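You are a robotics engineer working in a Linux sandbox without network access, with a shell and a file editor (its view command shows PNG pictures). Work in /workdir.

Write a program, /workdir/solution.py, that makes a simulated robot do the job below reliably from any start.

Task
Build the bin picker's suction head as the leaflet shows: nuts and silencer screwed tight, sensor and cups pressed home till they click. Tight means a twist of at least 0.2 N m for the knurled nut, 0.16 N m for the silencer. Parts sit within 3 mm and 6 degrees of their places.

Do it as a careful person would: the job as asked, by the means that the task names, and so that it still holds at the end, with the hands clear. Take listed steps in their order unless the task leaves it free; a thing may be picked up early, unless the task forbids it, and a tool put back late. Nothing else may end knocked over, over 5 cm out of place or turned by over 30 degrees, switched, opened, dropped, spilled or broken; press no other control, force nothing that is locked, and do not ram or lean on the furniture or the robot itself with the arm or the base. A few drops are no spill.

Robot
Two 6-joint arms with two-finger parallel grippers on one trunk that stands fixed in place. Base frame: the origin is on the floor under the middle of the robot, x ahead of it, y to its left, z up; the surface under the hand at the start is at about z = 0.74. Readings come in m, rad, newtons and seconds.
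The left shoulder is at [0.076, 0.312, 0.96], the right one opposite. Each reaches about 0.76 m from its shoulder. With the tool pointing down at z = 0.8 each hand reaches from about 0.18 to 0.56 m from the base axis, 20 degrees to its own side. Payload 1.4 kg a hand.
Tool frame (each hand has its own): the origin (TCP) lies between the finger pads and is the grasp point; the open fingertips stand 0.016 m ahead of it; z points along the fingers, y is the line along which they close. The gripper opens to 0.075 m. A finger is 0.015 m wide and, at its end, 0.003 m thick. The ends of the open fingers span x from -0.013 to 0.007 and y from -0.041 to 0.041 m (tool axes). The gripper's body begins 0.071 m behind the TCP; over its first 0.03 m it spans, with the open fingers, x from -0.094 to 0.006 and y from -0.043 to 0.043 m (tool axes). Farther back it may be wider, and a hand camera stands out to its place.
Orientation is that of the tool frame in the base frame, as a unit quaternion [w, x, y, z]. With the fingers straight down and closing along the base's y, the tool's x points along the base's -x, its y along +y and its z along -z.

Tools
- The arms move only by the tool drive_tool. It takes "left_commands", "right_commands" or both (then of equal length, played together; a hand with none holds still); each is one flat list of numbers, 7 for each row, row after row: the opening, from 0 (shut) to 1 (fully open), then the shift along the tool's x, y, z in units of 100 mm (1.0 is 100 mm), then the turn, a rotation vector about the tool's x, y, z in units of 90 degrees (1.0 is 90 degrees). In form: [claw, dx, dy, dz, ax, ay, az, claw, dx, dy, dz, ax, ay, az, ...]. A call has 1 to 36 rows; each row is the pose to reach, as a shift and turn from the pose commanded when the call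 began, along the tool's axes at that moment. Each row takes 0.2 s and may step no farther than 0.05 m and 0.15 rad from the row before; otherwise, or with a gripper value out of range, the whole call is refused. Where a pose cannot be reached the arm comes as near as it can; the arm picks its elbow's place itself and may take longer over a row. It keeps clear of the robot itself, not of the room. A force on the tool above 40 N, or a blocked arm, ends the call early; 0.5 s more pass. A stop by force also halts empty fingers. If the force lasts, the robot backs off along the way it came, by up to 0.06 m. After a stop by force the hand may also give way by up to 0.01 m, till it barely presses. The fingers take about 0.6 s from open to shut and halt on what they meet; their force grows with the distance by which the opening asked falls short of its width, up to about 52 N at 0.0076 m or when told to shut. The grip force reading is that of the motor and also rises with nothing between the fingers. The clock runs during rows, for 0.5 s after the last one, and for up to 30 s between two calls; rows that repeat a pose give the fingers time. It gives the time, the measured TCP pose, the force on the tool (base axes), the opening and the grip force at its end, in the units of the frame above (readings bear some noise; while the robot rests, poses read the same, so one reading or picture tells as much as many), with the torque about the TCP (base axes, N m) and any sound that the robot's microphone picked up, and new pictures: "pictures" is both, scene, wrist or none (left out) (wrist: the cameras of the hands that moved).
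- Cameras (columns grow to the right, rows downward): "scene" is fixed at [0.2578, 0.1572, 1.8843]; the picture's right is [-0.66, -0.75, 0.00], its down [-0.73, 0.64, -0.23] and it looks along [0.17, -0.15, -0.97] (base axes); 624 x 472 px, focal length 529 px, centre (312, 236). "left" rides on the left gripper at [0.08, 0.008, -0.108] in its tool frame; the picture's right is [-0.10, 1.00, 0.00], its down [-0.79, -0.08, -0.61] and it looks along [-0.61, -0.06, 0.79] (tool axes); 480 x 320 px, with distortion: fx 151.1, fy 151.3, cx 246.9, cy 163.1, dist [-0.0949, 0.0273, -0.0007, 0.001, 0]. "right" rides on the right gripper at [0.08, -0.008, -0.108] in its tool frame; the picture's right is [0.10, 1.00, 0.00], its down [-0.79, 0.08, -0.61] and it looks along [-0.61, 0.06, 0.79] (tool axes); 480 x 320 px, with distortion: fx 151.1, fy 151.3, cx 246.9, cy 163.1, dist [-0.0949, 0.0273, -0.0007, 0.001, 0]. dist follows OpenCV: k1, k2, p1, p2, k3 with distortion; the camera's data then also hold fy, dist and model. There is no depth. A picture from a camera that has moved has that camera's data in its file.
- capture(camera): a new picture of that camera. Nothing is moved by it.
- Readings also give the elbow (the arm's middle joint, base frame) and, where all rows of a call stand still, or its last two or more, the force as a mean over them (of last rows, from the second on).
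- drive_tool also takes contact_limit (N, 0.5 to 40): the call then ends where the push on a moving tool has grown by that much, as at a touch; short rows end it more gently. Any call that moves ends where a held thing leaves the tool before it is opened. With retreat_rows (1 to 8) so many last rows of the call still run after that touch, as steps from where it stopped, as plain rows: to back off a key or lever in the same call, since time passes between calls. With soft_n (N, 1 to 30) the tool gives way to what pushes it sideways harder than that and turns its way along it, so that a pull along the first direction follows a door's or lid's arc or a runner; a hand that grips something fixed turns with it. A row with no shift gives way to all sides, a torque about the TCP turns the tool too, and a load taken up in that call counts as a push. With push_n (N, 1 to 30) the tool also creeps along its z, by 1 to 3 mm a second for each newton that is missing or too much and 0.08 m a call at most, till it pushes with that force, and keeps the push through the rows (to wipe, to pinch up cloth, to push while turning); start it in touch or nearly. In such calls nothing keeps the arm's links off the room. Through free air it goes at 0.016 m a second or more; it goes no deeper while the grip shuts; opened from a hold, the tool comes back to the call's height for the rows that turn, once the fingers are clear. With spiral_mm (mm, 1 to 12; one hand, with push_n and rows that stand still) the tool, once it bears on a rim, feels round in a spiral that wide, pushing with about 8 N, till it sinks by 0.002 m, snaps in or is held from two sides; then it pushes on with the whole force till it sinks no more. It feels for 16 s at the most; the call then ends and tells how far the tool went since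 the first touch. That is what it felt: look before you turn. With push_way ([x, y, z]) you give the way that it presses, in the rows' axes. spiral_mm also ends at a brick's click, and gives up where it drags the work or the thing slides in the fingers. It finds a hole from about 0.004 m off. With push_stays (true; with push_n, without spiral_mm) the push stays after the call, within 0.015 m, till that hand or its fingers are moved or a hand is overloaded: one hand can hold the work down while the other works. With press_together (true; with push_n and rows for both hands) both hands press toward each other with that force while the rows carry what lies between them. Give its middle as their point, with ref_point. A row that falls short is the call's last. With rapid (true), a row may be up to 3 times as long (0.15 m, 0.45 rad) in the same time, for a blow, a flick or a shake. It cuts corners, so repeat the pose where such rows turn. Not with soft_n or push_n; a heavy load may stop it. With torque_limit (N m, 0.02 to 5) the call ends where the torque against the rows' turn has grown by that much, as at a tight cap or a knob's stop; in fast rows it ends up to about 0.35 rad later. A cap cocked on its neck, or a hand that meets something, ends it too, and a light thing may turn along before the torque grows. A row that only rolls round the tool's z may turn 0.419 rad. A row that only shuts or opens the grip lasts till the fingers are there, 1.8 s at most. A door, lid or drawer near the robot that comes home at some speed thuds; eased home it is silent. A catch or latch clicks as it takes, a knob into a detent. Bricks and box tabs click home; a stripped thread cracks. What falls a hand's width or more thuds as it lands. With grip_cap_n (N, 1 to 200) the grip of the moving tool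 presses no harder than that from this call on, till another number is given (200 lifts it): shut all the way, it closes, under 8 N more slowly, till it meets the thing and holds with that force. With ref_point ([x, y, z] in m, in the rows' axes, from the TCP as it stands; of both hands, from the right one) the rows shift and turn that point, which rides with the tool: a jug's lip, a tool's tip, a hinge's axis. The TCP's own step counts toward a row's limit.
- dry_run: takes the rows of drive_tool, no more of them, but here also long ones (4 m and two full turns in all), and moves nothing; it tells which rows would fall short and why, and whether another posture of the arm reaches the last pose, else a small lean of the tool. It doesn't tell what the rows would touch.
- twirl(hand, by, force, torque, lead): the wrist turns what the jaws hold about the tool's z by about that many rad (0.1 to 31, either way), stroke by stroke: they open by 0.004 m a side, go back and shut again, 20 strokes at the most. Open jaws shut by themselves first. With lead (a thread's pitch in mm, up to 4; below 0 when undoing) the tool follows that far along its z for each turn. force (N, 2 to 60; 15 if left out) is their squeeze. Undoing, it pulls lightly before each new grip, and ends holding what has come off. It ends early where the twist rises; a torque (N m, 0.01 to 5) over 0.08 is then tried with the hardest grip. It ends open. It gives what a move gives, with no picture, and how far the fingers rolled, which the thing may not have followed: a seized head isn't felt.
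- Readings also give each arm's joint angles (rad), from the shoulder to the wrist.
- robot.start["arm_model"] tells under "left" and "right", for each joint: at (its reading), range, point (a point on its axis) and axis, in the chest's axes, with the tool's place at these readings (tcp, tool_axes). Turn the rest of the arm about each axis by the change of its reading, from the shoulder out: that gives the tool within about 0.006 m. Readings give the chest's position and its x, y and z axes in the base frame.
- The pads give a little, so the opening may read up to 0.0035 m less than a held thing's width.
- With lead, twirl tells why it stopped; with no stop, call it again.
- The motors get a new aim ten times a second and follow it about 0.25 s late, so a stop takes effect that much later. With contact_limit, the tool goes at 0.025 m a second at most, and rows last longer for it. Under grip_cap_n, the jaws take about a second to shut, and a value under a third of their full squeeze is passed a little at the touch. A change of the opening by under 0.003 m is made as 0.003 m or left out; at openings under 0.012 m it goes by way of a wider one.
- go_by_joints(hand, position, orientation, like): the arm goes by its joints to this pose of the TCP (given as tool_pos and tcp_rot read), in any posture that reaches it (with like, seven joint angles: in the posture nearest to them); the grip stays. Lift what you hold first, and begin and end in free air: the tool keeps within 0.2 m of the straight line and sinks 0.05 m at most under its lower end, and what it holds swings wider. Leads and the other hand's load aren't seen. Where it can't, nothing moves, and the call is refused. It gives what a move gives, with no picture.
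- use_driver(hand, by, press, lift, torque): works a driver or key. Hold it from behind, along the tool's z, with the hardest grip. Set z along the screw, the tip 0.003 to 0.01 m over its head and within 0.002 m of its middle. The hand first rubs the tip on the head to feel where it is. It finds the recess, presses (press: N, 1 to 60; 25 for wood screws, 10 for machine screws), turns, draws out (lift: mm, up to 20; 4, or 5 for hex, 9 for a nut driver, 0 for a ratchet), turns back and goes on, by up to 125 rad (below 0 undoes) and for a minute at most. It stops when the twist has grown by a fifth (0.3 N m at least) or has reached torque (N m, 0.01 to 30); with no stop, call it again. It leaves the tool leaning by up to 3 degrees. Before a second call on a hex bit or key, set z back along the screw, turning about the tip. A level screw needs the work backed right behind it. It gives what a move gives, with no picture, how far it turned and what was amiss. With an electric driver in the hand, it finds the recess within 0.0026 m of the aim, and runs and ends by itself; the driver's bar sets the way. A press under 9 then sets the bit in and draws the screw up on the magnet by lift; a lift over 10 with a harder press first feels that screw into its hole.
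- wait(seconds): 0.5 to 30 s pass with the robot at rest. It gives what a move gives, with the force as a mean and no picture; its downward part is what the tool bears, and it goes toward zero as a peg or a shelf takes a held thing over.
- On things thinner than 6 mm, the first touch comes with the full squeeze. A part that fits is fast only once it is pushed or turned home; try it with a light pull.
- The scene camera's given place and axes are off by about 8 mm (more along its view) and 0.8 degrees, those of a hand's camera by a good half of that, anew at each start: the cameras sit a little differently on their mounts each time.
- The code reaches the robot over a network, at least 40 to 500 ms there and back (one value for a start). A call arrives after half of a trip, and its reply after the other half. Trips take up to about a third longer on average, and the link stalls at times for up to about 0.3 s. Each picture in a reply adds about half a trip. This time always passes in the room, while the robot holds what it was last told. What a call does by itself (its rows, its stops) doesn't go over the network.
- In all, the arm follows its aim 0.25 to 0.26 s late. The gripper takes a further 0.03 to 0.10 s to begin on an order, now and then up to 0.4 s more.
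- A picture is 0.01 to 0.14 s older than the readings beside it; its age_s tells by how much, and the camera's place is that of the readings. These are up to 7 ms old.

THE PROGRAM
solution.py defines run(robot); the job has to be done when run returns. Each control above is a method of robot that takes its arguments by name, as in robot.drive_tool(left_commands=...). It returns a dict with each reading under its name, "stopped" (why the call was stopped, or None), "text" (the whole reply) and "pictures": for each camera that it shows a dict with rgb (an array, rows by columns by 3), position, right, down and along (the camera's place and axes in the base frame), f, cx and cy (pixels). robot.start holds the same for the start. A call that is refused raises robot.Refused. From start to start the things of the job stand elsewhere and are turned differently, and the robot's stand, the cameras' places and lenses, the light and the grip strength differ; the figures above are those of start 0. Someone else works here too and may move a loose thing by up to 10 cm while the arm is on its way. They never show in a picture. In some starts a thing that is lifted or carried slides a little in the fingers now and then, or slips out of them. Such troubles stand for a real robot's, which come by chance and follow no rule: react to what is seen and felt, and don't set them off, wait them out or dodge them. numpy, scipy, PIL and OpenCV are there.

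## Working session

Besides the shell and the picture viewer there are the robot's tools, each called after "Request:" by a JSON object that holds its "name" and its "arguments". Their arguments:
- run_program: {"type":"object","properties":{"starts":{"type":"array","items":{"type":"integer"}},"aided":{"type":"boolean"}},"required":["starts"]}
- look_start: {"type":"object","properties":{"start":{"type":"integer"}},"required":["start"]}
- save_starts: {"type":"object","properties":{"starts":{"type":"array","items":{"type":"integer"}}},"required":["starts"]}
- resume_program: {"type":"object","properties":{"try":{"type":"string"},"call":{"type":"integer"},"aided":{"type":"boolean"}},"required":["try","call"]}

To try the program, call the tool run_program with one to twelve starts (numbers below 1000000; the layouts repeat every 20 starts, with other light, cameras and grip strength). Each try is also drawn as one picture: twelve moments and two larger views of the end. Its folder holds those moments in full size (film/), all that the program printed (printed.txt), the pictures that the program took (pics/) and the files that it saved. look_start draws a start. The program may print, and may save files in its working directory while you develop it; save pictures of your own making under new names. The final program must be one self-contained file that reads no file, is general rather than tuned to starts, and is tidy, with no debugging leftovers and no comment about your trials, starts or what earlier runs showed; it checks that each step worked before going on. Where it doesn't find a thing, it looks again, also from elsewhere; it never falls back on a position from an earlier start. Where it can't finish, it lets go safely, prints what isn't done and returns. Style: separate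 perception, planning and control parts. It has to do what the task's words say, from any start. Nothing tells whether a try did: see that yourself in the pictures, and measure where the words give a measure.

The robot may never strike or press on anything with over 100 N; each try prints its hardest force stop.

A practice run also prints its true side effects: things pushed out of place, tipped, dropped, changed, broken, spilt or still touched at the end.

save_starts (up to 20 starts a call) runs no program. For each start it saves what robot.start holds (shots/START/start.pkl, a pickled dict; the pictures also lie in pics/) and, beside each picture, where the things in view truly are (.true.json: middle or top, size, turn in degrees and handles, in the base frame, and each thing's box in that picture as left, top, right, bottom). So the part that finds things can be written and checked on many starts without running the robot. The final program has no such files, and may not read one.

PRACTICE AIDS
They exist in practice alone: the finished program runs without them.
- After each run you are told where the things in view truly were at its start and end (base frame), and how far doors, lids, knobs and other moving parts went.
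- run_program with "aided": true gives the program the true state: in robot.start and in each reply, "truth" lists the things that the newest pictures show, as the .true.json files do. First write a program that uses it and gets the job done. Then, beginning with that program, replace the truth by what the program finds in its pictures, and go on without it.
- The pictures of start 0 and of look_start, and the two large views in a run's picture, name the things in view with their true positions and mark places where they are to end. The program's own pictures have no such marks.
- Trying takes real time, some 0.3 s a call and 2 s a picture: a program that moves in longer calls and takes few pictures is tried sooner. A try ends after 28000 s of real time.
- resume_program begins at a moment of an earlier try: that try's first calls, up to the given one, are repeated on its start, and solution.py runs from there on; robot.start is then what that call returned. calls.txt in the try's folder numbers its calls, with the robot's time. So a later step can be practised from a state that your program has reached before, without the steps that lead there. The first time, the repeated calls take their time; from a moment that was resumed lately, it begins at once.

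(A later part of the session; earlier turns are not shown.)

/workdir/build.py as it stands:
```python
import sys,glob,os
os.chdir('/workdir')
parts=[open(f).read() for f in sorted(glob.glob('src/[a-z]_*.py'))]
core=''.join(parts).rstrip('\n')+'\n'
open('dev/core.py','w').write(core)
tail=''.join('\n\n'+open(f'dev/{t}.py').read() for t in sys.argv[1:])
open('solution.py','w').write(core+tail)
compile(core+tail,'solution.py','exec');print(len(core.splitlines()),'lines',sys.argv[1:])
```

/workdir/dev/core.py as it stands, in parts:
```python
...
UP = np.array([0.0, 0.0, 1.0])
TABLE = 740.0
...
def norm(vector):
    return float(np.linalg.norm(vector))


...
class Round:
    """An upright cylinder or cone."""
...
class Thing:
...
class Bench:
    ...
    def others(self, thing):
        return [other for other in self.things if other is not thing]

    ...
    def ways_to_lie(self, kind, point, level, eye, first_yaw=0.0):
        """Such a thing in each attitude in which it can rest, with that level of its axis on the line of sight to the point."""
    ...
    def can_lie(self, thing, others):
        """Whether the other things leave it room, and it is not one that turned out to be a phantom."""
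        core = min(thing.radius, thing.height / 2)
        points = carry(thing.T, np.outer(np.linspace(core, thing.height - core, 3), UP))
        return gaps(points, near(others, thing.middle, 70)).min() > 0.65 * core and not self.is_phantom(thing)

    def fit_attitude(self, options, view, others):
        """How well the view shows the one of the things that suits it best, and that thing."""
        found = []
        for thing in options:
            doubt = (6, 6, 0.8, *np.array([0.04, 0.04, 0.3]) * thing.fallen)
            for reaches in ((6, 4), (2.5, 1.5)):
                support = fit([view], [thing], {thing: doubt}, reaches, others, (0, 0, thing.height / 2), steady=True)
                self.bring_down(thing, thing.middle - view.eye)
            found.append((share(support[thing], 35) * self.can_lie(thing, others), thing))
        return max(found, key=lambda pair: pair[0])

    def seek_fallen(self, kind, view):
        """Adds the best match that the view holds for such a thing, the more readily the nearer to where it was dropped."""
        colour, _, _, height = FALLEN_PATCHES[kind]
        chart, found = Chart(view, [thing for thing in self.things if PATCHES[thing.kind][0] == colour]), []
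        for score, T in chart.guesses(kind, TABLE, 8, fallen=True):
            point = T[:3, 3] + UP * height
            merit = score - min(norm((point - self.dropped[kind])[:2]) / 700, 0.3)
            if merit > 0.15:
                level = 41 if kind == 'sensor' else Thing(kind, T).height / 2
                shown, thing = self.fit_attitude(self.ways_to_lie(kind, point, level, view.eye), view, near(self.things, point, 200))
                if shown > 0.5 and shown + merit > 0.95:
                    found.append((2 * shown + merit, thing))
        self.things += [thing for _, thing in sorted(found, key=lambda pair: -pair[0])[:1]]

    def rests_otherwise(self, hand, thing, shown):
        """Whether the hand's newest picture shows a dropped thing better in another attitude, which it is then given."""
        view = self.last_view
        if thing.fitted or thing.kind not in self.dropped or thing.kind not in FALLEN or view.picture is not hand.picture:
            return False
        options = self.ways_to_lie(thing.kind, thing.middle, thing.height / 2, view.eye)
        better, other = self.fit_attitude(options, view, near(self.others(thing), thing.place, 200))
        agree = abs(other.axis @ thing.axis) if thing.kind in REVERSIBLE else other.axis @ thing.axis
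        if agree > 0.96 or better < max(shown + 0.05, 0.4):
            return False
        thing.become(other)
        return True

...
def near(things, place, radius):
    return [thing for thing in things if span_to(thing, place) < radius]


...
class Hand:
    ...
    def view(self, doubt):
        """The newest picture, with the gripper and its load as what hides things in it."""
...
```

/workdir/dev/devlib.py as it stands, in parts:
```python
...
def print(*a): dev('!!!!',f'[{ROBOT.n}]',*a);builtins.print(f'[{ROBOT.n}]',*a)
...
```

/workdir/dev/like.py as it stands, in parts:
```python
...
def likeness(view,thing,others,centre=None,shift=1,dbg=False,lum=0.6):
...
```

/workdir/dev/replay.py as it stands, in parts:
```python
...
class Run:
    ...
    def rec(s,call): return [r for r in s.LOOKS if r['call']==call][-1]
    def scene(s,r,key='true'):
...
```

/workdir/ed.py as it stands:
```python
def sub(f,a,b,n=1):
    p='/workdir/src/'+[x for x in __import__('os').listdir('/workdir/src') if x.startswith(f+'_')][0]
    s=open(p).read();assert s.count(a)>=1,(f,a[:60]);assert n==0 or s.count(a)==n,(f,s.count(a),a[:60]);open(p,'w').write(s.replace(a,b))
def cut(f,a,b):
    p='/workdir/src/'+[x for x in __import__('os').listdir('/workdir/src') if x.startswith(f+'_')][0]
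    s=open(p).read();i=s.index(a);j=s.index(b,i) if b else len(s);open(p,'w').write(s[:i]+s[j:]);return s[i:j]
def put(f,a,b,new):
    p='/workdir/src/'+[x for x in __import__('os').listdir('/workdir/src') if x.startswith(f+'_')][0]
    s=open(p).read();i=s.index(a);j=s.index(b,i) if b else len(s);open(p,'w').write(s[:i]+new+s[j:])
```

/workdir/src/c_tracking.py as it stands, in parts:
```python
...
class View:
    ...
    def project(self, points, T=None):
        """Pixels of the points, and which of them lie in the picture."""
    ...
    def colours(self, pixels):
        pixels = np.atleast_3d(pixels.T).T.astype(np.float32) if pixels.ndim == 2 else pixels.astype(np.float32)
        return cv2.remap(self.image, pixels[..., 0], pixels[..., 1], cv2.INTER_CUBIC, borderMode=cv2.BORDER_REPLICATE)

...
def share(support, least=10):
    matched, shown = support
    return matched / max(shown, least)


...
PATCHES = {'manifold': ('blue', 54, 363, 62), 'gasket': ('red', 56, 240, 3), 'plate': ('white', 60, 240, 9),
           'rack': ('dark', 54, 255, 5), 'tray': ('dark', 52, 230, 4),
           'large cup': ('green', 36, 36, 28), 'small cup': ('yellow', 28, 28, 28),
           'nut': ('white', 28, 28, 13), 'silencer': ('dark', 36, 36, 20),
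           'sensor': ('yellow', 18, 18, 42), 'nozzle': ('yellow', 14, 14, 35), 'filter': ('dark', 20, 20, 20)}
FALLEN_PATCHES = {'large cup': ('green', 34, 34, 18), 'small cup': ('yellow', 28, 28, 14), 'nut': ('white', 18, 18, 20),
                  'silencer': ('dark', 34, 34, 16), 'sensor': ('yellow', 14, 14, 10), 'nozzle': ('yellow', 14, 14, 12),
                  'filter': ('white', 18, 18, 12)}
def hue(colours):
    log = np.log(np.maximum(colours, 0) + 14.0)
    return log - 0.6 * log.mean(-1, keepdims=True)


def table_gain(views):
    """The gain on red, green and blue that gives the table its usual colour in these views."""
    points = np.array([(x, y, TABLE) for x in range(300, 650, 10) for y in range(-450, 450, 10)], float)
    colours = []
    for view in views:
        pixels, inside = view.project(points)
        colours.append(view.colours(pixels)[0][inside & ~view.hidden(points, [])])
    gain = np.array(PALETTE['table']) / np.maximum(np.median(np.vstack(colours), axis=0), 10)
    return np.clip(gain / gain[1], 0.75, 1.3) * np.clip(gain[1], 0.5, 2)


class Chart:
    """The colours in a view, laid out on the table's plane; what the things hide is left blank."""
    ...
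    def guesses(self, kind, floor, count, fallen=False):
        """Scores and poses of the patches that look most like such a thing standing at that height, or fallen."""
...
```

```bash
cd /workdir/dev; export OMP_NUM_THREADS=1 OPENBLAS_NUM_THREADS=1; cat > u23.py <<'E'
from like import *
import collections,core
NAMES={'filter cartridge':'filter','ejector nozzle':'nozzle','knurled nut':'nut','silencer':'silencer','proximity sensor':'sensor','large suction cup':'large cup','small suction cup':'small cup'}
S=[s for s in pickle.load(open('/tmp/fallen.pkl','rb')) if not s['close'] and s['dist']>150]
Rs={};out=[];cnt={};part=int(sys.argv[1])
for n,s in enumerate(S):
    key=(s['d'],s['kind'],tuple((s['c']/4).round()));cnt[key]=cnt.get(key,0)+1
    if cnt[key]>3 or n%2!=part: continue
    if s['d'] not in Rs: Rs={s['d']:Run(s['d'])}
    R=Rs[s['d']];b,h,l=R.scene(R.rec(s['call']));v=h.view((0,)*6);kind=s['kind']
    b.things=[t for t in b.things if not(t.kind==kind and norm(t.middle-s['c'])<30)]
    colour,_,_,height=FALLEN_PATCHES[kind]
    chart=Chart(v,[t for t in b.things if PATCHES[t.kind][0]==colour])
    for score,T in chart.guesses(kind,TABLE,8,fallen=True):
        point=T[:3,3]+UP*height;level=41 if kind=='sensor' else Thing(kind,T).height/2;oth=near(b.things,point,200)
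        r=[b.fit_attitude([t],v,oth) for t in b.ways_to_lie(kind,point,level,v.eye)]
        r=[(e,likeness(v,t,oth),t) for e,t in sorted(r,key=lambda p:-p[0])[:4]];e,l,t=max(r,key=lambda p:p[0]+p[1])
        out.append((kind,norm(t.middle-s['c'])<15,score,e,l,norm((point-s['c'])[:2]),s['d'][-12:],s['call'],t.T,t.fallen))
pickle.dump(out,open(f'/tmp/ph{part}.pkl','wb'))
E
python3 u23.py 0 & python3 u23.py 1; wait; cat > u24.py <<'E'
import pickle,numpy as np
o=sum((pickle.load(open(f'/tmp/ph{p}.pkl','rb')) for p in (0,1)),[])
for k in sorted({r[0] for r in o}):
    f=lambda rs:' '.join(f'{r[2]*100:.0f}/{r[3]*100:.0f}/{r[4]*100:.0f}' for r in rs)
    print(k,'TRUE',f(sorted([r for r in o if r[0]==k and r[1] and r[3]>0.4],key=lambda r:r[4]))[:420])
    F=[r for r in o if r[0]==k and not r[1] and r[3]>0.5 and r[5]>30]
    print('   FALSE',len(F),f(sorted(F,key=lambda r:-r[4]))[:420])
E
python3 u24.py
```

```text
filter TRUE 89/56/61 88/57/62 61/91/78 80/91/78 96/79/82 94/83/83 81/78/85
   FALSE 5 42/62/68 58/51/40 59/51/27 60/69/20 63/52/15
large cup TRUE 72/67/72 74/60/74 85/57/76 25/57/77 81/60/84 66/77/84 96/67/85
   FALSE 0 
nozzle TRUE 41/50/30 52/41/36 64/49/48 49/67/51 44/54/51 27/62/51 39/67/52 73/66/52 55/66/53 47/57/54 35/74/54 57/69/54 52/65/61 74/55/62 40/84/71 69/77/73 59/69/77
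   FALSE 11 69/65/67 77/52/64 39/57/49 64/51/47 47/51/46 27/57/43 56/54/42 75/51/39 35/54/37 29/51/33 42/51/32
nut TRUE 46/80/53 68/65/56 61/69/56 58/85/57 35/69/58 51/73/59 51/71/60 58/78/62 62/66/64 50/73/66
   FALSE 15 62/54/39 42/52/36 43/55/35 46/68/34 58/52/33 44/54/29 60/51/28 60/51/28 49/56/23 51/53/21 52/57/19 50/61/11 50/58/11 68/58/6 52/75/6
sensor TRUE 25/42/26 43/65/37 19/56/39 43/65/42 60/55/44 33/55/44 41/62/45 54/45/45 75/62/46 34/56/46 58/60/46 44/52/47 46/61/47 63/62/48 72/65/49 27/52/49 37/54/49 45/67/54 21/65/54 63/52/56 62/61/56 52/56/60 76/65/62 74/71/67 65/75/68 51/51/72
   FALSE 3 42/51/29 33/51/29 71/57/20
silencer TRUE 62/96/70 74/100/73 86/77/74 86/85/74 74/100/75 62/96/76 75/94/76 86/84/76 90/88/78
   FALSE 17 49/74/69 45/66/61 48/60/57 53/54/54 50/69/53 50/60/52 49/56/41 52/51/37 54/51/34 43/60/30 37/58/30 48/51/24 55/56/11 55/56/10 55/58/8 48/51/0 46/57/0
small cup TRUE 73/82/54 55/59/60 70/79/63 29/42/64 67/89/69 58/68/70 80/78/71 40/56/73 69/72/73 71/70/74 54/73/74 67/52/74 53/63/75 73/63/75 54/66/75 74/69/76 74/63/77 46/69/77 76/72/81 78/71/82 73/70/82 76/80/85 80/77/86
   FALSE 0 
```

```bash
cd /workdir; grep -hE "^!!!!|attitude" runs/049_start142/dev.txt | cut -c1-130 | head -40; echo; grep -hE "^!!!!|attitude" runs/049_start148/dev.txt | cut -c1-130 | head -50
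```

```text
!!!! [14] lies [([334, 112, 748], 0), ([501, 127, 748], 0)]
!!!! [14] found nut mid=[334.0 108.7 747.6] tilt=0 yaw=0
      attitude 0.91 nut mid=[334.0 109.3 747.6] tilt=0 yaw=0
!!!! [17] UP [([334, 112, 748], 0), ([501, 127, 748], 0)]
      attitude 0.81 nut mid=[501.0 125.4 747.6] tilt=0 yaw=0
      attitude 0.40 nut mid=[519.8 57.9 758.8] tilt=91 yaw=-79
      attitude 0.00 nut mid=[626.9 253.5 747.6] tilt=0 yaw=0
      attitude 0.75 nut mid=[734.2 -170.6 753.7] tilt=90 yaw=-106
      attitude 0.57 nut mid=[699.2 109.0 747.7] tilt=180 yaw=-177
      attitude 0.26 nut mid=[651.3 396.2 753.8] tilt=90 yaw=-158
      attitude 0.56 nut mid=[469.3 -365.8 765.7] tilt=89 yaw=-163
      attitude 0.52 nut mid=[512.3 128.6 757.3] tilt=64 yaw=-12
!!!! [23] lies [([334, 112, 748], 0), ([305, 253, 754], 90)]
!!!! [23] found nut mid=[734.2 -170.6 753.7] tilt=90 yaw=-106
!!!! [23] again the nut is out of reach
      attitude 0.49 nut mid=[527.9 -40.2 755.7] tilt=115 yaw=-93
      attitude 0.45 nut mid=[522.0 10.4 759.2] tilt=94 yaw=-175
      attitude 0.20 nut mid=[610.8 23.8 758.7] tilt=90 yaw=91
      attitude 0.40 nut mid=[521.9 94.8 759.1] tilt=93 yaw=-178
      attitude 0.32 nut mid=[664.5 386.5 753.8] tilt=91 yaw=-159
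      attitude 0.39 nut mid=[522.0 -12.4 759.2] tilt=94 yaw=-175
      attitude 0.47 nut mid=[521.8 64.6 759.2] tilt=94 yaw=-176
      attitude 0.37 nut mid=[716.6 -232.3 753.8] tilt=90 yaw=-86
      attitude 0.60 nut mid=[601.8 -40.8 755.7] tilt=117 yaw=-88
      attitude 0.48 nut mid=[673.0 -238.3 753.8] tilt=91 yaw=-87
      attitude 0.41 nut mid=[657.6 -57.4 753.8] tilt=91 yaw=-168
      attitude 0.00 nut mid=[556.5 6.8 752.6] tilt=0 yaw=0
      attitude 0.68 nut mid=[306.6 251.5 753.7] tilt=90 yaw=115
!!!! [26] found nut mid=[601.8 -40.8 755.7] tilt=117 yaw=-88
!!!! [26] again the nut is out of reach
      attitude 0.47 nut mid=[521.6 -31.8 755.1] tilt=103 yaw=-175
      attitude 0.24 nut mid=[525.0 -24.6 758.7] tilt=90 yaw=90
      attitude 0.26 nut mid=[673.8 384.6 753.8] tilt=89 yaw=108
      attitude 0.45 nut mid=[519.3 71.8 760.1] tilt=103 yaw=-173
      attitude 0.42 nut mid=[723.5 -251.2 753.8] tilt=89 yaw=89
      attitude 0.32 nut mid=[519.5 -4.2 759.1] tilt=93 yaw=-175
      attitude 0.48 nut mid=[517.8 104.8 758.8] tilt=90 yaw=15
      attitude 0.27 nut mid=[519.6 14.0 759.1] tilt=93 yaw=-178
      attitude 0.50 nut mid=[525.7 -39.1 755.6] tilt=114 yaw=-95
      attitude 0.40 nut mid=[521.0 99.1 759.1] tilt=93 yaw=-178

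!!!! [15] lies [([254, 182, 748], 180), ([477, 95, 748], 0)]
!!!! [15] found nut mid=[254.1 182.0 747.6] tilt=0 yaw=0
      attitude 0.65 nut mid=[255.7 185.9 747.7] tilt=180 yaw=47
!!!! [22] UP [([254, 182, 748], 180), ([477, 95, 748], 0)]
      attitude 0.81 nut mid=[478.3 94.5 747.6] tilt=0 yaw=0
      attitude 0.03 nut mid=[645.1 240.1 753.7] tilt=90 yaw=89
      attitude 0.38 nut mid=[520.2 134.1 755.7] tilt=116 yaw=107
      attitude 0.00 nut mid=[572.3 54.0 752.6] tilt=0 yaw=0
      attitude 0.09 nut mid=[598.3 66.0 752.7] tilt=180 yaw=160
      attitude 0.29 nut mid=[566.0 -17.6 752.6] tilt=0 yaw=0
      attitude 0.09 nut mid=[688.0 -152.0 753.7] tilt=90 yaw=30
      attitude 0.22 nut mid=[547.2 79.9 758.7] tilt=90 yaw=102
      attitude 0.51 nut mid=[560.6 84.2 758.7] tilt=90 yaw=24
      attitude 0.40 nut mid=[457.5 -233.4 765.5] tilt=91 yaw=128
      attitude 0.32 nut mid=[522.8 47.9 758.7] tilt=90 yaw=-65
      attitude 0.35 nut mid=[469.0 -287.4 765.6] tilt=90 yaw=45
      attitude 0.06 nut mid=[611.0 252.0 753.7] tilt=90 yaw=117
      attitude 0.51 nut mid=[467.5 -373.9 765.7] tilt=91 yaw=-157
      attitude 0.35 nut mid=[471.6 -291.8 765.6] tilt=90 yaw=45
      attitude 0.43 nut mid=[512.9 125.6 756.3] tilt=63 yaw=4
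      attitude 0.00 nut mid=[637.7 -112.7 747.6] tilt=0 yaw=0
      attitude 0.20 nut mid=[591.2 9.2 758.7] tilt=90 yaw=-57
      attitude 0.11 nut mid=[653.4 261.0 753.7] tilt=90 yaw=-118
      attitude 0.00 nut mid=[600.2 38.4 752.6] tilt=0 yaw=0
      attitude 0.39 nut mid=[461.0 -170.2 765.6] tilt=91 yaw=32
      attitude 0.00 nut mid=[574.7 58.3 752.6] tilt=0 yaw=0
      attitude 0.33 nut mid=[509.4 3.0 755.7] tilt=63 yaw=-21
      attitude 0.39 nut mid=[461.0 -170.1 765.6] tilt=91 yaw=32
      attitude 0.11 nut mid=[690.6 -113.7 753.7] tilt=90 yaw=-3
      attitude 0.06 nut mid=[625.2 226.4 753.7] tilt=90 yaw=176
      attitude 0.33 nut mid=[456.5 -248.1 759.6] tilt=180 yaw=61
      attitude 0.23 nut mid=[477.8 -323.4 759.6] tilt=180 yaw=-171
      attitude 0.00 nut mid=[578.9 54.3 752.6] tilt=0 yaw=0
      attitude 0.20 nut mid=[530.8 53.8 758.7] tilt=90 yaw=25
      attitude 0.40 nut mid=[473.8 -241.5 765.6] tilt=90 yaw=-158
      attitude 0.17 nut mid=[660.1 102.9 753.7] tilt=90 yaw=95
      attitude 0.35 nut mid=[453.9 -292.7 759.6] tilt=180 yaw=38
      attitude 0.52 nut mid=[474.1 -162.2 761.6] tilt=64 yaw=-92
      attitude 0.29 nut mid=[457.2 -257.9 757.8] tilt=91 yaw=92
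      attitude 0.30 nut mid=[472.6 -285.2 765.7] tilt=91 yaw=68
      attitude 0.03 nut mid=[607.3 263.2 747.6] tilt=0 yaw=0
      attitude 0.18 nut mid=[527.9 45.8 758.7] tilt=90 yaw=-30
      attitude 0.56 nut mid=[465.0 -366.5 765.6] tilt=90 yaw=-164
      attitude 0.21 nut mid=[665.8 394.4 753.8] tilt=91 yaw=-153
      attitude 0.00 nut mid=[630.0 153.0 747.6] tilt=0 yaw=0
!!!! [35] lies [([254, 182, 748], 180), ([279, 186, 751], 24)]
!!!! [35] found nut mid=[474.1 -162.2 761.6] tilt=64 yaw=-92
      attitude 0.20 nut mid=[474.6 -147.9 755.7] tilt=64 yaw=-116
!!!! [37] again the nut is not where it was
      attitude 0.22 nut mid=[462.3 -380.7 765.7] tilt=90 yaw=150
```

```bash
cd /workdir; python3 - <<'E'
import sys;sys.path.insert(0,'/workdir')
from ed import *
sub('c',"""def table_gain(views):""",'''def painted_cup(radius, colour):
    return [(0, 11, 8.8, 8.8, colour), (11, 15, 9, radius - 0.5, colour), (15, 33, radius - 2, radius - 2, colour),
            (31, 34, radius - 2, radius, colour), (-0.2, 1, 4, 4, 'black')]


# The round things as coloured cones (from, to, the two radii, colour), and those colours as they show in the hand's shade.
PAINTED = {'nut': [(4, 15.6, 14, 14, 'steel'), (0, 16, 9.3, 9.3, 'brass'), (-0.2, 16.2, 4.4, 4.4, 'black')],
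           'filter': [(0, 26, 8.8, 8.8, 'black'), (3.6, 22.3, 9.1, 9.1, 'paper')],
           'nozzle': [(0, 40, 6.7, 6.7, 'brass'), (-0.2, 40.2, 3, 3, 'black')],
           'sensor': [(0, 37, 8.9, 8.9, 'steel'), (37, 44.3, 9.2, 9.2, 'yellow'), (44, 44.6, 5.6, 5.6, 'maroon')],
           'silencer': [(0, 35.5, 16, 16, 'black'), (35, 36, 11.2, 11.2, 'bronze')],
           'large cup': painted_cup(18, 'green'), 'small cup': painted_cup(13.6, 'yellow')}
PAINTS = dict(table=(115, 75, 42), steel=(115, 100, 88), brass=(130, 80, 12), black=(18, 14, 12), paper=(170, 160, 140),
              yellow=(170, 120, 10), green=(15, 90, 25), maroon=(80, 20, 15), bronze=(105, 60, 22))


def likeness(view, thing, others):
    """How well the colours on and round a round thing correlate with those that the view should show there."""
    sight = (thing.middle - view.eye) / norm(thing.middle - view.eye)
    across = np.cross(sight, UP) / norm(np.cross(sight, UP))
    disc = np.mgrid[-1:1:41j, -1:1:41j].reshape(2, -1).T
    disc = disc[np.hypot(*disc.T) <= 1] * (np.hypot(thing.radius, thing.height / 2) + 4)
    points, cones = thing.middle + disc @ [across, np.cross(sight, across)], PAINTED[thing.kind]
    hits = view.hits(points, [Thing(thing.kind, thing.T, shapes=[Round(0, *cone[:4]) for cone in cones])], riders=False)
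    pixels, known = view.project(points)
    known &= view.hits(points, others).min(0) >= hits.min(0)
    nearest = hits.argmin(0)
    if known.sum() < 50 or np.count_nonzero(nearest[known]) < 0.3 * np.count_nonzero(nearest):
        return 0.0
    wanted = hue(np.array([PAINTS['table']] + [PAINTS[cone[4]] for cone in cones]))[nearest[known]]
    seen = hue(view.colours(pixels[known] + np.mgrid[-1:1:5j, -1:1:5j].reshape(2, -1, 1).transpose(1, 2, 0)))
    wanted, seen = wanted - wanted.mean(0), seen - seen.mean(1, keepdims=True)
    return float(((seen * wanted).sum((1, 2)) / np.sqrt((seen ** 2).sum((1, 2)) * (wanted ** 2).sum() + 1e-9)).max())


def table_gain(views):''')
sub('d','''"""How well the view shows the one of the things that suits it best, and that thing."""''','''"""How well the view shows, by edges and colours, the one of the things that suits it best, and that thing."""''')
sub('d',"found.append((share(support[thing], 35) * self.can_lie(thing, others), thing))","found.append(((share(support[thing], 35) + likeness(view, thing, others)) / 2 * self.can_lie(thing, others), thing))")
sub('d',"if shown > 0.5 and shown + merit > 0.95:\n                    found.append((2 * shown + merit, thing))","if shown > (0.42 if kind == 'sensor' else 0.5) and shown + merit > 0.9:\n                    found.append((3 * shown + merit, thing))")
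sub('d',"""        options = self.ways_to_lie(thing.kind, thing.middle, thing.height / 2, view.eye)
        better, other = self.fit_attitude(options, view, near(self.others(thing), thing.place, 200))
""","""        others = near(self.others(thing), thing.place, 200)
        better, other = self.fit_attitude(self.ways_to_lie(thing.kind, thing.middle, thing.height / 2, view.eye), view, others)
""")
sub('d',"better < max(shown + 0.05, 0.4)","better < max((shown + likeness(view, thing, others)) / 2 + 0.02, 0.36)")
E
python3 build.py devlib x22
```

```text
1960 lines ['devlib', 'x22']
```

Request:
{"name": "run_program", "arguments": {"starts": [141,142,148,160,143,147,152,155], "aided": true}}

```text
start 141: the program ran to its end; ended at 150 s after 32 calls; force stops 0; side effects: none; picture: runs/051_start141/film.png
truly, at the start (base frame, m): filter cartridge middle [0.476, -0.18, 0.757], turned -90.0 degrees; filter cartridge middle [0.476, -0.264, 0.757], turned -90.0 degrees; filter cartridge middle [0.476, -0.306, 0.757], turned -90.0 degrees; filter cartridge middle [0.476, -0.39, 0.757], turned -90.0 degrees; ejector nozzle middle [0.476, -0.222, 0.764], turned -90.0 degrees; gasket middle [0.581, -0.305, 0.756], turned -90.0 degrees; cup plate middle [0.581, 0.405, 0.769], turned -90.0 degrees; knurled nut middle [0.405, 0.077, 0.748], turned -57.0 degrees; knurled nut middle [0.473, 0.224, 0.748], turned -53.0 degrees; silencer middle [0.372, -0.047, 0.758], turned -90.0 degrees; proximity sensor middle [0.476, -0.348, 0.766], turned -90.0 degrees; large suction cup middle [0.476, 0.478, 0.763], turned -90.0 degrees; small suction cup middle [0.476, 0.416, 0.763], turned -90.0 degrees; small suction cup middle [0.476, 0.292, 0.763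], turned -90.0 degrees; large suction cup middle [0.476, 0.354, 0.763], turned -90.0 degrees
truly, at the end (base frame, m): filter cartridge middle [0.476, -0.18, 0.757], turned -90.0 degrees; filter cartridge middle [0.476, -0.264, 0.757], turned -90.0 degrees; filter cartridge middle [0.476, -0.306, 0.757], turned -90.0 degrees; filter cartridge middle [0.476, -0.39, 0.757], turned -90.0 degrees; ejector nozzle middle [0.476, -0.222, 0.764], turned -90.0 degrees; gasket middle [0.581, -0.305, 0.756], turned -90.0 degrees; cup plate middle [0.581, 0.405, 0.769], turned -90.0 degrees; knurled nut middle [0.234, 0.192, 0.748], turned -55.0 degrees; knurled nut middle [0.421, 0.264, 0.748], turned -59.0 degrees; silencer middle [0.372, -0.047, 0.758], turned -90.0 degrees; proximity sensor middle [0.476, -0.348, 0.766], turned -90.0 degrees; large suction cup middle [0.476, 0.478, 0.763], turned -90.0 degrees; small suction cup middle [0.476, 0.416, 0.763], turned -90.0 degrees; small suction cup middle [0.476, 0.292, 0.763], turned -90.0 degrees; large suction cup middle [0.476, 0.354, 0.763], turned -90.0 degrees
[14] lies [([234, 192, 748], 0), ([473, 224, 748], 0)]
[14] found nut mid=[237.5 189.6 747.6] tilt=0 yaw=0
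[20] UP [([234, 192, 748], 0), ([473, 224, 748], 0)]
[22] drop failed the nut is not where it was
[23] drop failed the nut is out of reach
[24] drop failed the nut is out of reach

start 142: the program ran to its end; ended at 276 s after 84 calls; force stops 0; side effects: none; picture: runs/051_start142/film.png
truly, at the start (base frame, m): filter cartridge middle [0.476, -0.18, 0.757], turned -90.0 degrees; filter cartridge middle [0.476, -0.264, 0.757], turned -90.0 degrees; filter cartridge middle [0.476, -0.306, 0.757], turned -90.0 degrees; filter cartridge middle [0.476, -0.39, 0.757], turned -90.0 degrees; ejector nozzle middle [0.476, -0.222, 0.764], turned -90.0 degrees; gasket middle [0.581, -0.305, 0.756], turned -90.0 degrees; cup plate middle [0.581, 0.405, 0.769], turned -90.0 degrees; knurled nut middle [0.438, 0.041, 0.748], turned -125.0 degrees; knurled nut middle [0.501, 0.127, 0.748], turned -125.0 degrees; silencer middle [0.492, -0.056, 0.758], turned -105.0 degrees; proximity sensor middle [0.476, -0.348, 0.766], turned -90.0 degrees; large suction cup middle [0.476, 0.478, 0.763], turned -90.0 degrees; small suction cup middle [0.476, 0.416, 0.763], turned -90.0 degrees; small suction cup middle [0.476, 0.292, 0.763], turned -90.0 degrees; large suction cup middle [0.476, 0.354, 0.763], turned -90.0 degrees
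truly, at the end (base frame, m): filter cartridge middle [0.476, -0.18, 0.757], turned -90.0 degrees; filter cartridge middle [0.476, -0.264, 0.757], turned -90.0 degrees; filter cartridge middle [0.476, -0.306, 0.757], turned -90.0 degrees; filter cartridge middle [0.476, -0.39, 0.757], turned -90.0 degrees; ejector nozzle middle [0.476, -0.222, 0.764], turned -90.0 degrees; gasket middle [0.581, -0.305, 0.756], turned -90.0 degrees; cup plate middle [0.581, 0.405, 0.769], turned -90.0 degrees; knurled nut middle [0.349, -0.099, 0.748], turned -30.0 degrees; knurled nut middle [0.346, 0.205, 0.748], turned -148.0 degrees; silencer middle [0.492, -0.056, 0.758], turned -105.0 degrees; proximity sensor middle [0.476, -0.348, 0.766], turned -90.0 degrees; large suction cup middle [0.476, 0.478, 0.763], turned -90.0 degrees; small suction cup middle [0.476, 0.416, 0.763], turned -90.0 degrees; small suction cup middle [0.476, 0.292, 0.763], turned -90.0 degrees; large suction cup middle [0.476, 0.354, 0.763], turned -90.0 degrees
[15] lies [([334, 116, 748], 0), ([501, 127, 748], 0)]
[15] found nut mid=[334.6 112.9 747.6] tilt=0 yaw=0
[18] UP [([334, 116, 748], 0), ([501, 127, 748], 0)]
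[26] lies [([334, 116, 748], 0), ([317, 212, 754], 90)]
[26] found nut mid=[317.0 210.9 753.9] tilt=91 yaw=66
[39] UP [([334, 116, 748], 0), ([357, 199, 748], 0)]
[47] lies [([273, 159, 748], 180), ([357, 199, 748], 0)]
[47] found nut mid=[271.1 160.0 747.6] tilt=0 yaw=0
[49] again the nut rests otherwise than it seemed
[49] found nut mid=[270.6 160.9 747.7] tilt=180 yaw=59
[72] UP [([349, -99, 748], 0), ([357, 199, 748], 0)]
[78] lies [([349, -99, 748], 0), ([346, 205, 748], 0)]
[78] found nut mid=[345.6 204.3 747.6] tilt=0 yaw=0
[83] UP [([349, -99, 748], 0), ([346, 205, 748], 0)]

start 148: the program ran to its end; ended at 287 s after 65 calls; force stops 0; side effects: none; picture: runs/051_start148/film.png
truly, at the start (base frame, m): filter cartridge middle [0.476, -0.18, 0.757], turned -90.0 degrees; filter cartridge middle [0.476, -0.264, 0.757], turned -90.0 degrees; filter cartridge middle [0.476, -0.306, 0.757], turned -90.0 degrees; filter cartridge middle [0.476, -0.39, 0.757], turned -90.0 degrees; ejector nozzle middle [0.476, -0.222, 0.764], turned -90.0 degrees; gasket middle [0.585, -0.306, 0.756], turned -90.0 degrees; cup plate middle [0.581, 0.405, 0.769], turned -90.0 degrees; knurled nut middle [0.395, 0.089, 0.748], turned -62.0 degrees; knurled nut middle [0.477, 0.095, 0.748], turned -121.0 degrees; silencer middle [0.419, -0.017, 0.758], turned -109.0 degrees; proximity sensor middle [0.476, -0.348, 0.766], turned -90.0 degrees; large suction cup middle [0.476, 0.478, 0.763], turned -90.0 degrees; small suction cup middle [0.476, 0.416, 0.763], turned -90.0 degrees; small suction cup middle [0.476, 0.292, 0.763], turned -90.0 degrees; large suction cup middle [0.476, 0.354, 0.763], turned -90.0 degrees
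truly, at the end (base frame, m): filter cartridge middle [0.476, -0.18, 0.757], turned -90.0 degrees; filter cartridge middle [0.476, -0.264, 0.757], turned -90.0 degrees; filter cartridge middle [0.476, -0.306, 0.757], turned -90.0 degrees; filter cartridge middle [0.476, -0.39, 0.757], turned -90.0 degrees; ejector nozzle middle [0.476, -0.222, 0.764], turned -90.0 degrees; gasket middle [0.585, -0.306, 0.756], turned -90.0 degrees; cup plate middle [0.581, 0.405, 0.769], turned -90.0 degrees; knurled nut middle [0.404, 0.114, 0.748], turned -126.0 degrees; knurled nut middle [0.477, 0.095, 0.748], turned -121.0 degrees; silencer middle [0.419, -0.017, 0.758], turned -109.0 degrees; proximity sensor middle [0.476, -0.348, 0.766], turned -90.0 degrees; large suction cup middle [0.476, 0.478, 0.763], turned -90.0 degrees; small suction cup middle [0.476, 0.416, 0.763], turned -90.0 degrees; small suction cup middle [0.476, 0.292, 0.763], turned -90.0 degrees; large suction cup middle [0.476, 0.354, 0.763], turned -90.0 degrees
[15] lies [([270, 168, 754], 90), ([477, 95, 748], 0)]
[15] found nut mid=[269.4 167.9 753.8] tilt=89 yaw=-45
[39] again the left arm was stopped: stopped in row 17 (left hand): the arm was blocked; the commanded pose is now the measured one
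[45] found nut mid=[374.2 76.3 747.6] tilt=0 yaw=0
[46] again the nut is not where it was
[47] found nut mid=[392.9 92.7 753.8] tilt=90 yaw=-116
[49] again the nut rests otherwise than it seemed
[49] found nut mid=[391.8 90.3 753.8] tilt=90 yaw=-98
[50] again the nut rests otherwise than it seemed
[50] found nut mid=[389.7 85.3 753.8] tilt=91 yaw=65
[62] again the nut is not where it was
[63] found nut mid=[402.7 113.7 747.6] tilt=0 yaw=0
[64] again the nut rests otherwise than it seemed

start 160: the program ran to its end; ended at 292 s after 81 calls; force stops 0; side effects: none; picture: runs/051_start160/film.png
truly, at the start (base frame, m): filter cartridge middle [0.476, -0.18, 0.757], turned -90.0 degrees; filter cartridge middle [0.476, -0.264, 0.757], turned -90.0 degrees; filter cartridge middle [0.476, -0.306, 0.757], turned -90.0 degrees; filter cartridge middle [0.476, -0.39, 0.757], turned -90.0 degrees; ejector nozzle middle [0.476, -0.222, 0.764], turned -90.0 degrees; gasket middle [0.581, -0.305, 0.756], turned -90.0 degrees; cup plate middle [0.581, 0.405, 0.769], turned -90.0 degrees; knurled nut middle [0.474, 0.149, 0.748], turned -90.0 degrees; knurled nut middle [0.425, 0.202, 0.748], turned -63.0 degrees; silencer middle [0.431, -0.02, 0.758], turned -59.0 degrees; proximity sensor middle [0.476, -0.348, 0.766], turned -90.0 degrees; large suction cup middle [0.476, 0.478, 0.763], turned -90.0 degrees; small suction cup middle [0.476, 0.416, 0.763], turned -90.0 degrees; small suction cup middle [0.476, 0.292, 0.763], turned -90.0 degrees; large suction cup middle [0.476, 0.354, 0.763], turned -90.0 degrees
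truly, at the end (base frame, m): filter cartridge middle [0.476, -0.18, 0.757], turned -90.0 degrees; filter cartridge middle [0.476, -0.264, 0.757], turned -90.0 degrees; filter cartridge middle [0.476, -0.306, 0.757], turned -90.0 degrees; filter cartridge middle [0.476, -0.39, 0.757], turned -90.0 degrees; ejector nozzle middle [0.476, -0.222, 0.764], turned -90.0 degrees; gasket middle [0.581, -0.305, 0.756], turned -90.0 degrees; cup plate middle [0.581, 0.405, 0.769], turned -90.0 degrees; knurled nut middle [0.35, -0.204, 0.748], turned 22.0 degrees; knurled nut middle [0.274, 0.023, 0.748], turned -76.0 degrees; silencer middle [0.431, -0.02, 0.758], turned -59.0 degrees; proximity sensor middle [0.476, -0.348, 0.766], turned -90.0 degrees; large suction cup middle [0.476, 0.478, 0.763], turned -90.0 degrees; small suction cup middle [0.476, 0.416, 0.763], turned -90.0 degrees; small suction cup middle [0.476, 0.292, 0.763], turned -90.0 degrees; large suction cup middle [0.476, 0.354, 0.763], turned -90.0 degrees
[15] lies [([291, 212, 748], 0), ([425, 202, 748], 0)]
[15] found nut mid=[293.6 215.4 747.6] tilt=0 yaw=0
[19] UP [([291, 212, 748], 0), ([425, 202, 748], 0)]
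[25] lies [([291, 211, 748], 0), ([330, 263, 754], 90)]
[25] found nut mid=[334.0 266.8 753.9] tilt=92 yaw=-20
[48] UP [([291, 211, 748], 0), ([351, -78, 748], 0)]
[54] lies [([293, 209, 754], 90), ([351, -78, 748], 0)]
[54] found nut mid=[295.8 212.8 753.8] tilt=91 yaw=-63
[68] UP [([350, -204, 748], 0), ([351, -78, 748], 0)]
[76] lies [([350, -204, 748], 0), ([274, 23, 748], 0)]
[76] found nut mid=[275.5 26.9 747.6] tilt=0 yaw=0
[80] UP [([350, -204, 748], 0), ([274, 23, 748], 0)]

start 143: the program ran to its end; ended at 242 s after 66 calls; force stops 0; side effects: none; picture: runs/051_start143/film.png
truly, at the start (base frame, m): filter cartridge middle [0.476, -0.18, 0.757], turned -90.0 degrees; filter cartridge middle [0.476, -0.264, 0.757], turned -90.0 degrees; filter cartridge middle [0.476, -0.306, 0.757], turned -90.0 degrees; filter cartridge middle [0.476, -0.39, 0.757], turned -90.0 degrees; ejector nozzle middle [0.476, -0.222, 0.764], turned -90.0 degrees; gasket middle [0.581, -0.305, 0.756], turned -90.0 degrees; cup plate middle [0.581, 0.405, 0.769], turned -90.0 degrees; knurled nut middle [0.497, 0.025, 0.748], turned -95.0 degrees; knurled nut middle [0.429, 0.217, 0.748], turned -124.0 degrees; silencer middle [0.499, -0.111, 0.758], turned -87.0 degrees; proximity sensor middle [0.476, -0.348, 0.766], turned -90.0 degrees; large suction cup middle [0.476, 0.478, 0.763], turned -90.0 degrees; small suction cup middle [0.476, 0.416, 0.763], turned -90.0 degrees; small suction cup middle [0.476, 0.292, 0.763], turned -90.0 degrees; large suction cup middle [0.476, 0.354, 0.763], turned -90.0 degrees
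truly, at the end (base frame, m): filter cartridge middle [0.476, -0.18, 0.757], turned -90.0 degrees; filter cartridge middle [0.476, -0.264, 0.757], turned -90.0 degrees; filter cartridge middle [0.476, -0.306, 0.757], turned -90.0 degrees; filter cartridge middle [0.476, -0.39, 0.757], turned -90.0 degrees; ejector nozzle middle [0.476, -0.222, 0.764], turned -90.0 degrees; gasket middle [0.581, -0.305, 0.756], turned -90.0 degrees; cup plate middle [0.581, 0.405, 0.769], turned -90.0 degrees; knurled nut middle [0.256, 0.179, 0.748], turned 45.0 degrees; knurled nut middle [0.277, 0.25, 0.748], turned -127.0 degrees; silencer middle [0.499, -0.111, 0.758], turned -87.0 degrees; proximity sensor middle [0.476, -0.348, 0.766], turned -90.0 degrees; large suction cup middle [0.476, 0.478, 0.763], turned -90.0 degrees; small suction cup middle [0.476, 0.416, 0.763], turned -90.0 degrees; small suction cup middle [0.476, 0.292, 0.763], turned -90.0 degrees; large suction cup middle [0.476, 0.354, 0.763], turned -90.0 degrees
[15] lies [([426, 46, 748], 0), ([429, 217, 748], 0)]
[15] found nut mid=[427.1 47.1 747.6] tilt=0 yaw=0
[18] UP [([426, 46, 748], 0), ([429, 217, 748], 0)]
[24] lies [([253, 165, 748], 0), ([429, 217, 748], 0)]
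[24] found nut mid=[252.6 166.1 747.6] tilt=0 yaw=0
[30] UP [([253, 165, 748], 0), ([429, 217, 748], 0)]
[37] again the left arm was stopped: out of reach
[46] found nut mid=[276.1 253.0 747.6] tilt=0 yaw=0
[51] UP [([253, 165, 748], 0), ([277, 250, 748], 0)]
[59] lies [([256, 179, 748], 0), ([277, 250, 748], 0)]
[59] found nut mid=[255.3 181.3 747.6] tilt=0 yaw=0
[65] UP [([256, 179, 748], 0), ([277, 250, 748], 0)]

start 147: the program ran to its end; ended at 426 s after 123 calls; force stops 0; side effects: none; picture: runs/051_start147/film.png
truly, at the start (base frame, m): filter cartridge middle [0.476, -0.18, 0.757], turned -90.0 degrees; filter cartridge middle [0.476, -0.264, 0.757], turned -90.0 degrees; filter cartridge middle [0.476, -0.306, 0.757], turned -90.0 degrees; filter cartridge middle [0.476, -0.39, 0.757], turned -90.0 degrees; ejector nozzle middle [0.476, -0.222, 0.764], turned -90.0 degrees; gasket middle [0.581, -0.305, 0.756], turned -90.0 degrees; cup plate middle [0.581, 0.405, 0.769], turned -90.0 degrees; knurled nut middle [0.461, 0.092, 0.748], turned -106.0 degrees; knurled nut middle [0.526, 0.187, 0.748], turned -82.0 degrees; silencer middle [0.428, -0.113, 0.758], turned -94.0 degrees; proximity sensor middle [0.476, -0.348, 0.766], turned -90.0 degrees; large suction cup middle [0.476, 0.478, 0.763], turned -90.0 degrees; small suction cup middle [0.476, 0.416, 0.763], turned -90.0 degrees; small suction cup middle [0.476, 0.292, 0.763], turned -90.0 degrees; large suction cup middle [0.476, 0.354, 0.763], turned -90.0 degrees
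truly, at the end (base frame, m): filter cartridge middle [0.476, -0.18, 0.757], turned -90.0 degrees; filter cartridge middle [0.476, -0.264, 0.757], turned -90.0 degrees; filter cartridge middle [0.476, -0.306, 0.757], turned -90.0 degrees; filter cartridge middle [0.476, -0.39, 0.757], turned -90.0 degrees; ejector nozzle middle [0.476, -0.222, 0.764], turned -90.0 degrees; gasket middle [0.581, -0.305, 0.756], turned -90.0 degrees; cup plate middle [0.581, 0.405, 0.769], turned -90.0 degrees; knurled nut middle [0.26, 0.152, 0.748], turned -47.0 degrees; knurled nut middle [0.526, 0.187, 0.748], turned -82.0 degrees; silencer middle [0.428, -0.113, 0.758], turned -94.0 degrees; proximity sensor middle [0.476, -0.348, 0.766], turned -90.0 degrees; large suction cup middle [0.476, 0.478, 0.763], turned -90.0 degrees; small suction cup middle [0.476, 0.416, 0.763], turned -90.0 degrees; small suction cup middle [0.476, 0.292, 0.763], turned -90.0 degrees; large suction cup middle [0.476, 0.354, 0.763], turned -90.0 degrees
[15] lies [([383, 55, 748], 180), ([526, 187, 748], 0)]
[15] found nut mid=[383.1 54.7 747.6] tilt=0 yaw=0
[16] again the nut rests otherwise than it seemed
[16] found nut mid=[384.2 53.3 747.9] tilt=179 yaw=54
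[26] again the nut is not where it was
[27] found nut mid=[384.4 122.3 747.6] tilt=0 yaw=0
[30] UP [([384, 124, 748], 0), ([526, 187, 748], 0)]
[36] lies [([264, 196, 748], 180), ([526, 187, 748], 0)]
[36] found nut mid=[263.0 193.2 747.6] tilt=0 yaw=0
[38] again the nut rests otherwise than it seemed
[38] found nut mid=[262.7 195.0 747.7] tilt=180 yaw=-19
[48] again the nut rests otherwise than it seemed
[48] found nut mid=[354.9 -117.6 753.7] tilt=90 yaw=136
[63] UP [([353, 79, 748], 0), ([526, 187, 748], 0)]
[69] lies [([275, 96, 754], 90), ([526, 187, 748], 0)]
[69] found nut mid=[272.6 91.0 753.9] tilt=88 yaw=-14
[74] again the right arm was stopped: out of reach
[76] again the right arm was stopped: out of reach
[78] again the right arm was stopped: out of reach
[85] found nut mid=[348.1 -124.9 747.9] tilt=179 yaw=-71
[111] UP [([353, 79, 748], 0), ([526, 187, 748], 0)]
[117] lies [([260, 152, 748], 0), ([526, 187, 748], 0)]
[117] found nut mid=[259.4 147.8 747.6] tilt=0 yaw=0
[122] UP [([260, 152, 748], 0), ([526, 187, 748], 0)]

start 152: the program ran to its end; ended at 199 s after 58 calls; force stops 0; side effects: none; picture: runs/051_start152/film.png
truly, at the start (base frame, m): filter cartridge middle [0.476, -0.18, 0.757], turned -90.0 degrees; filter cartridge middle [0.476, -0.264, 0.757], turned -90.0 degrees; filter cartridge middle [0.476, -0.306, 0.757], turned -90.0 degrees; filter cartridge middle [0.476, -0.39, 0.757], turned -90.0 degrees; ejector nozzle middle [0.476, -0.222, 0.764], turned -90.0 degrees; gasket middle [0.581, -0.305, 0.756], turned -90.0 degrees; cup plate middle [0.581, 0.405, 0.769], turned -90.0 degrees; knurled nut middle [0.448, 0.014, 0.748], turned -95.0 degrees; knurled nut middle [0.496, 0.086, 0.748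], turned -124.0 degrees; silencer middle [0.372, -0.026, 0.758], turned -105.0 degrees; proximity sensor middle [0.476, -0.348, 0.766], turned -90.0 degrees; large suction cup middle [0.476, 0.478, 0.763], turned -90.0 degrees; small suction cup middle [0.476, 0.416, 0.763], turned -90.0 degrees; small suction cup middle [0.476, 0.292, 0.763], turned -90.0 degrees; large suction cup middle [0.476, 0.354, 0.763], turned -90.0 degrees
truly, at the end (base frame, m): filter cartridge middle [0.476, -0.18, 0.757], turned -90.0 degrees; filter cartridge middle [0.476, -0.264, 0.757], turned -90.0 degrees; filter cartridge middle [0.476, -0.306, 0.757], turned -90.0 degrees; filter cartridge middle [0.476, -0.39, 0.757], turned -90.0 degrees; ejector nozzle middle [0.476, -0.222, 0.764], turned -90.0 degrees; gasket middle [0.581, -0.305, 0.756], turned -90.0 degrees; cup plate middle [0.581, 0.405, 0.769], turned -90.0 degrees; knurled nut middle [0.287, 0.133, 0.748], turned 25.0 degrees; knurled nut middle [0.331, 0.148, 0.748], turned -137.0 degrees; silencer middle [0.372, -0.026, 0.758], turned -105.0 degrees; proximity sensor middle [0.476, -0.348, 0.766], turned -90.0 degrees; large suction cup middle [0.476, 0.478, 0.763], turned -90.0 degrees; small suction cup middle [0.476, 0.416, 0.763], turned -90.0 degrees; small suction cup middle [0.476, 0.292, 0.763], turned -90.0 degrees; large suction cup middle [0.476, 0.354, 0.763], turned -90.0 degrees
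[15] lies [([448, 14, 748], 0), ([331, 148, 748], 0)]
[15] found nut mid=[327.9 145.8 747.6] tilt=0 yaw=0
[18] UP [([448, 14, 748], 0), ([331, 148, 748], 0)]
[25] lies [([419, 34, 748], 0), ([331, 148, 748], 0)]
[25] found nut mid=[418.2 33.3 747.6] tilt=0 yaw=0
[28] UP [([419, 34, 748], 0), ([331, 148, 748], 0)]
[34] lies [([404, 71, 754], 90), ([331, 148, 748], 0)]
[34] found nut mid=[403.0 69.9 754.0] tilt=92 yaw=37
[46] UP [([355, 75, 748], 0), ([331, 148, 748], 0)]
[52] lies [([287, 133, 748], 0), ([331, 148, 748], 0)]
[52] found nut mid=[283.5 129.5 747.6] tilt=0 yaw=0
[57] UP [([287, 133, 748], 0), ([331, 148, 748], 0)]

start 155: the program ran to its end; ended at 249 s after 73 calls; force stops 0; side effects: none; picture: runs/051_start155/film.png
truly, at the start (base frame, m): filter cartridge middle [0.476, -0.18, 0.757], turned -90.0 degrees; filter cartridge middle [0.476, -0.264, 0.757], turned -90.0 degrees; filter cartridge middle [0.476, -0.306, 0.757], turned -90.0 degrees; filter cartridge middle [0.476, -0.39, 0.757], turned -90.0 degrees; ejector nozzle middle [0.476, -0.222, 0.764], turned -90.0 degrees; gasket middle [0.581, -0.305, 0.756], turned -90.0 degrees; cup plate middle [0.581, 0.405, 0.769], turned -90.0 degrees; knurled nut middle [0.501, 0.071, 0.748], turned -74.0 degrees; knurled nut middle [0.447, 0.198, 0.748], turned -97.0 degrees; silencer middle [0.409, 0.03, 0.758], turned -78.0 degrees; proximity sensor middle [0.476, -0.348, 0.766], turned -90.0 degrees; large suction cup middle [0.476, 0.478, 0.763], turned -90.0 degrees; small suction cup middle [0.476, 0.416, 0.763], turned -90.0 degrees; small suction cup middle [0.476, 0.292, 0.763], turned -90.0 degrees; large suction cup middle [0.476, 0.354, 0.763], turned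 -90.0 degrees
truly, at the end (base frame, m): filter cartridge middle [0.476, -0.18, 0.757], turned -90.0 degrees; filter cartridge middle [0.476, -0.264, 0.757], turned -90.0 degrees; filter cartridge middle [0.476, -0.306, 0.757], turned -90.0 degrees; filter cartridge middle [0.476, -0.39, 0.757], turned -90.0 degrees; ejector nozzle middle [0.476, -0.222, 0.764], turned -90.0 degrees; gasket middle [0.581, -0.305, 0.756], turned -90.0 degrees; cup plate middle [0.581, 0.405, 0.769], turned -90.0 degrees; knurled nut middle [0.376, -0.048, 0.748], turned 129.0 degrees; knurled nut middle [0.291, 0.243, 0.748], turned -89.0 degrees; silencer middle [0.409, 0.03, 0.758], turned -78.0 degrees; proximity sensor middle [0.476, -0.348, 0.766], turned -90.0 degrees; small suction cup middle [0.476, 0.416, 0.763], turned -90.0 degrees; small suction cup middle [0.476, 0.292, 0.763], turned -90.0 degrees; large suction cup middle [0.476, 0.354, 0.763], turned -90.0 degrees
[17] lies [([422, 89, 748], 0), ([447, 198, 748], 0)]
[17] found nut mid=[422.0 88.1 747.6] tilt=0 yaw=0
[20] UP [([422, 89, 748], 0), ([447, 198, 748], 0)]
[26] lies [([279, 175, 748], 0), ([447, 198, 748], 0)]
[26] found nut mid=[276.7 172.6 747.6] tilt=0 yaw=0
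[32] UP [([279, 175, 748], 0), ([447, 198, 748], 0)]
[41] lies [([279, 175, 748], 0), ([291, 243, 748], 0)]
[41] found nut mid=[288.5 242.8 747.6] tilt=0 yaw=0
[47] UP [([279, 175, 748], 0), ([291, 243, 748], 0)]
[56] lies [([283, 178, 754], 90), ([291, 243, 748], 0)]
[56] found nut mid=[281.4 175.9 753.8] tilt=91 yaw=-74
[72] UP [([376, -48, 748], 0)]
```

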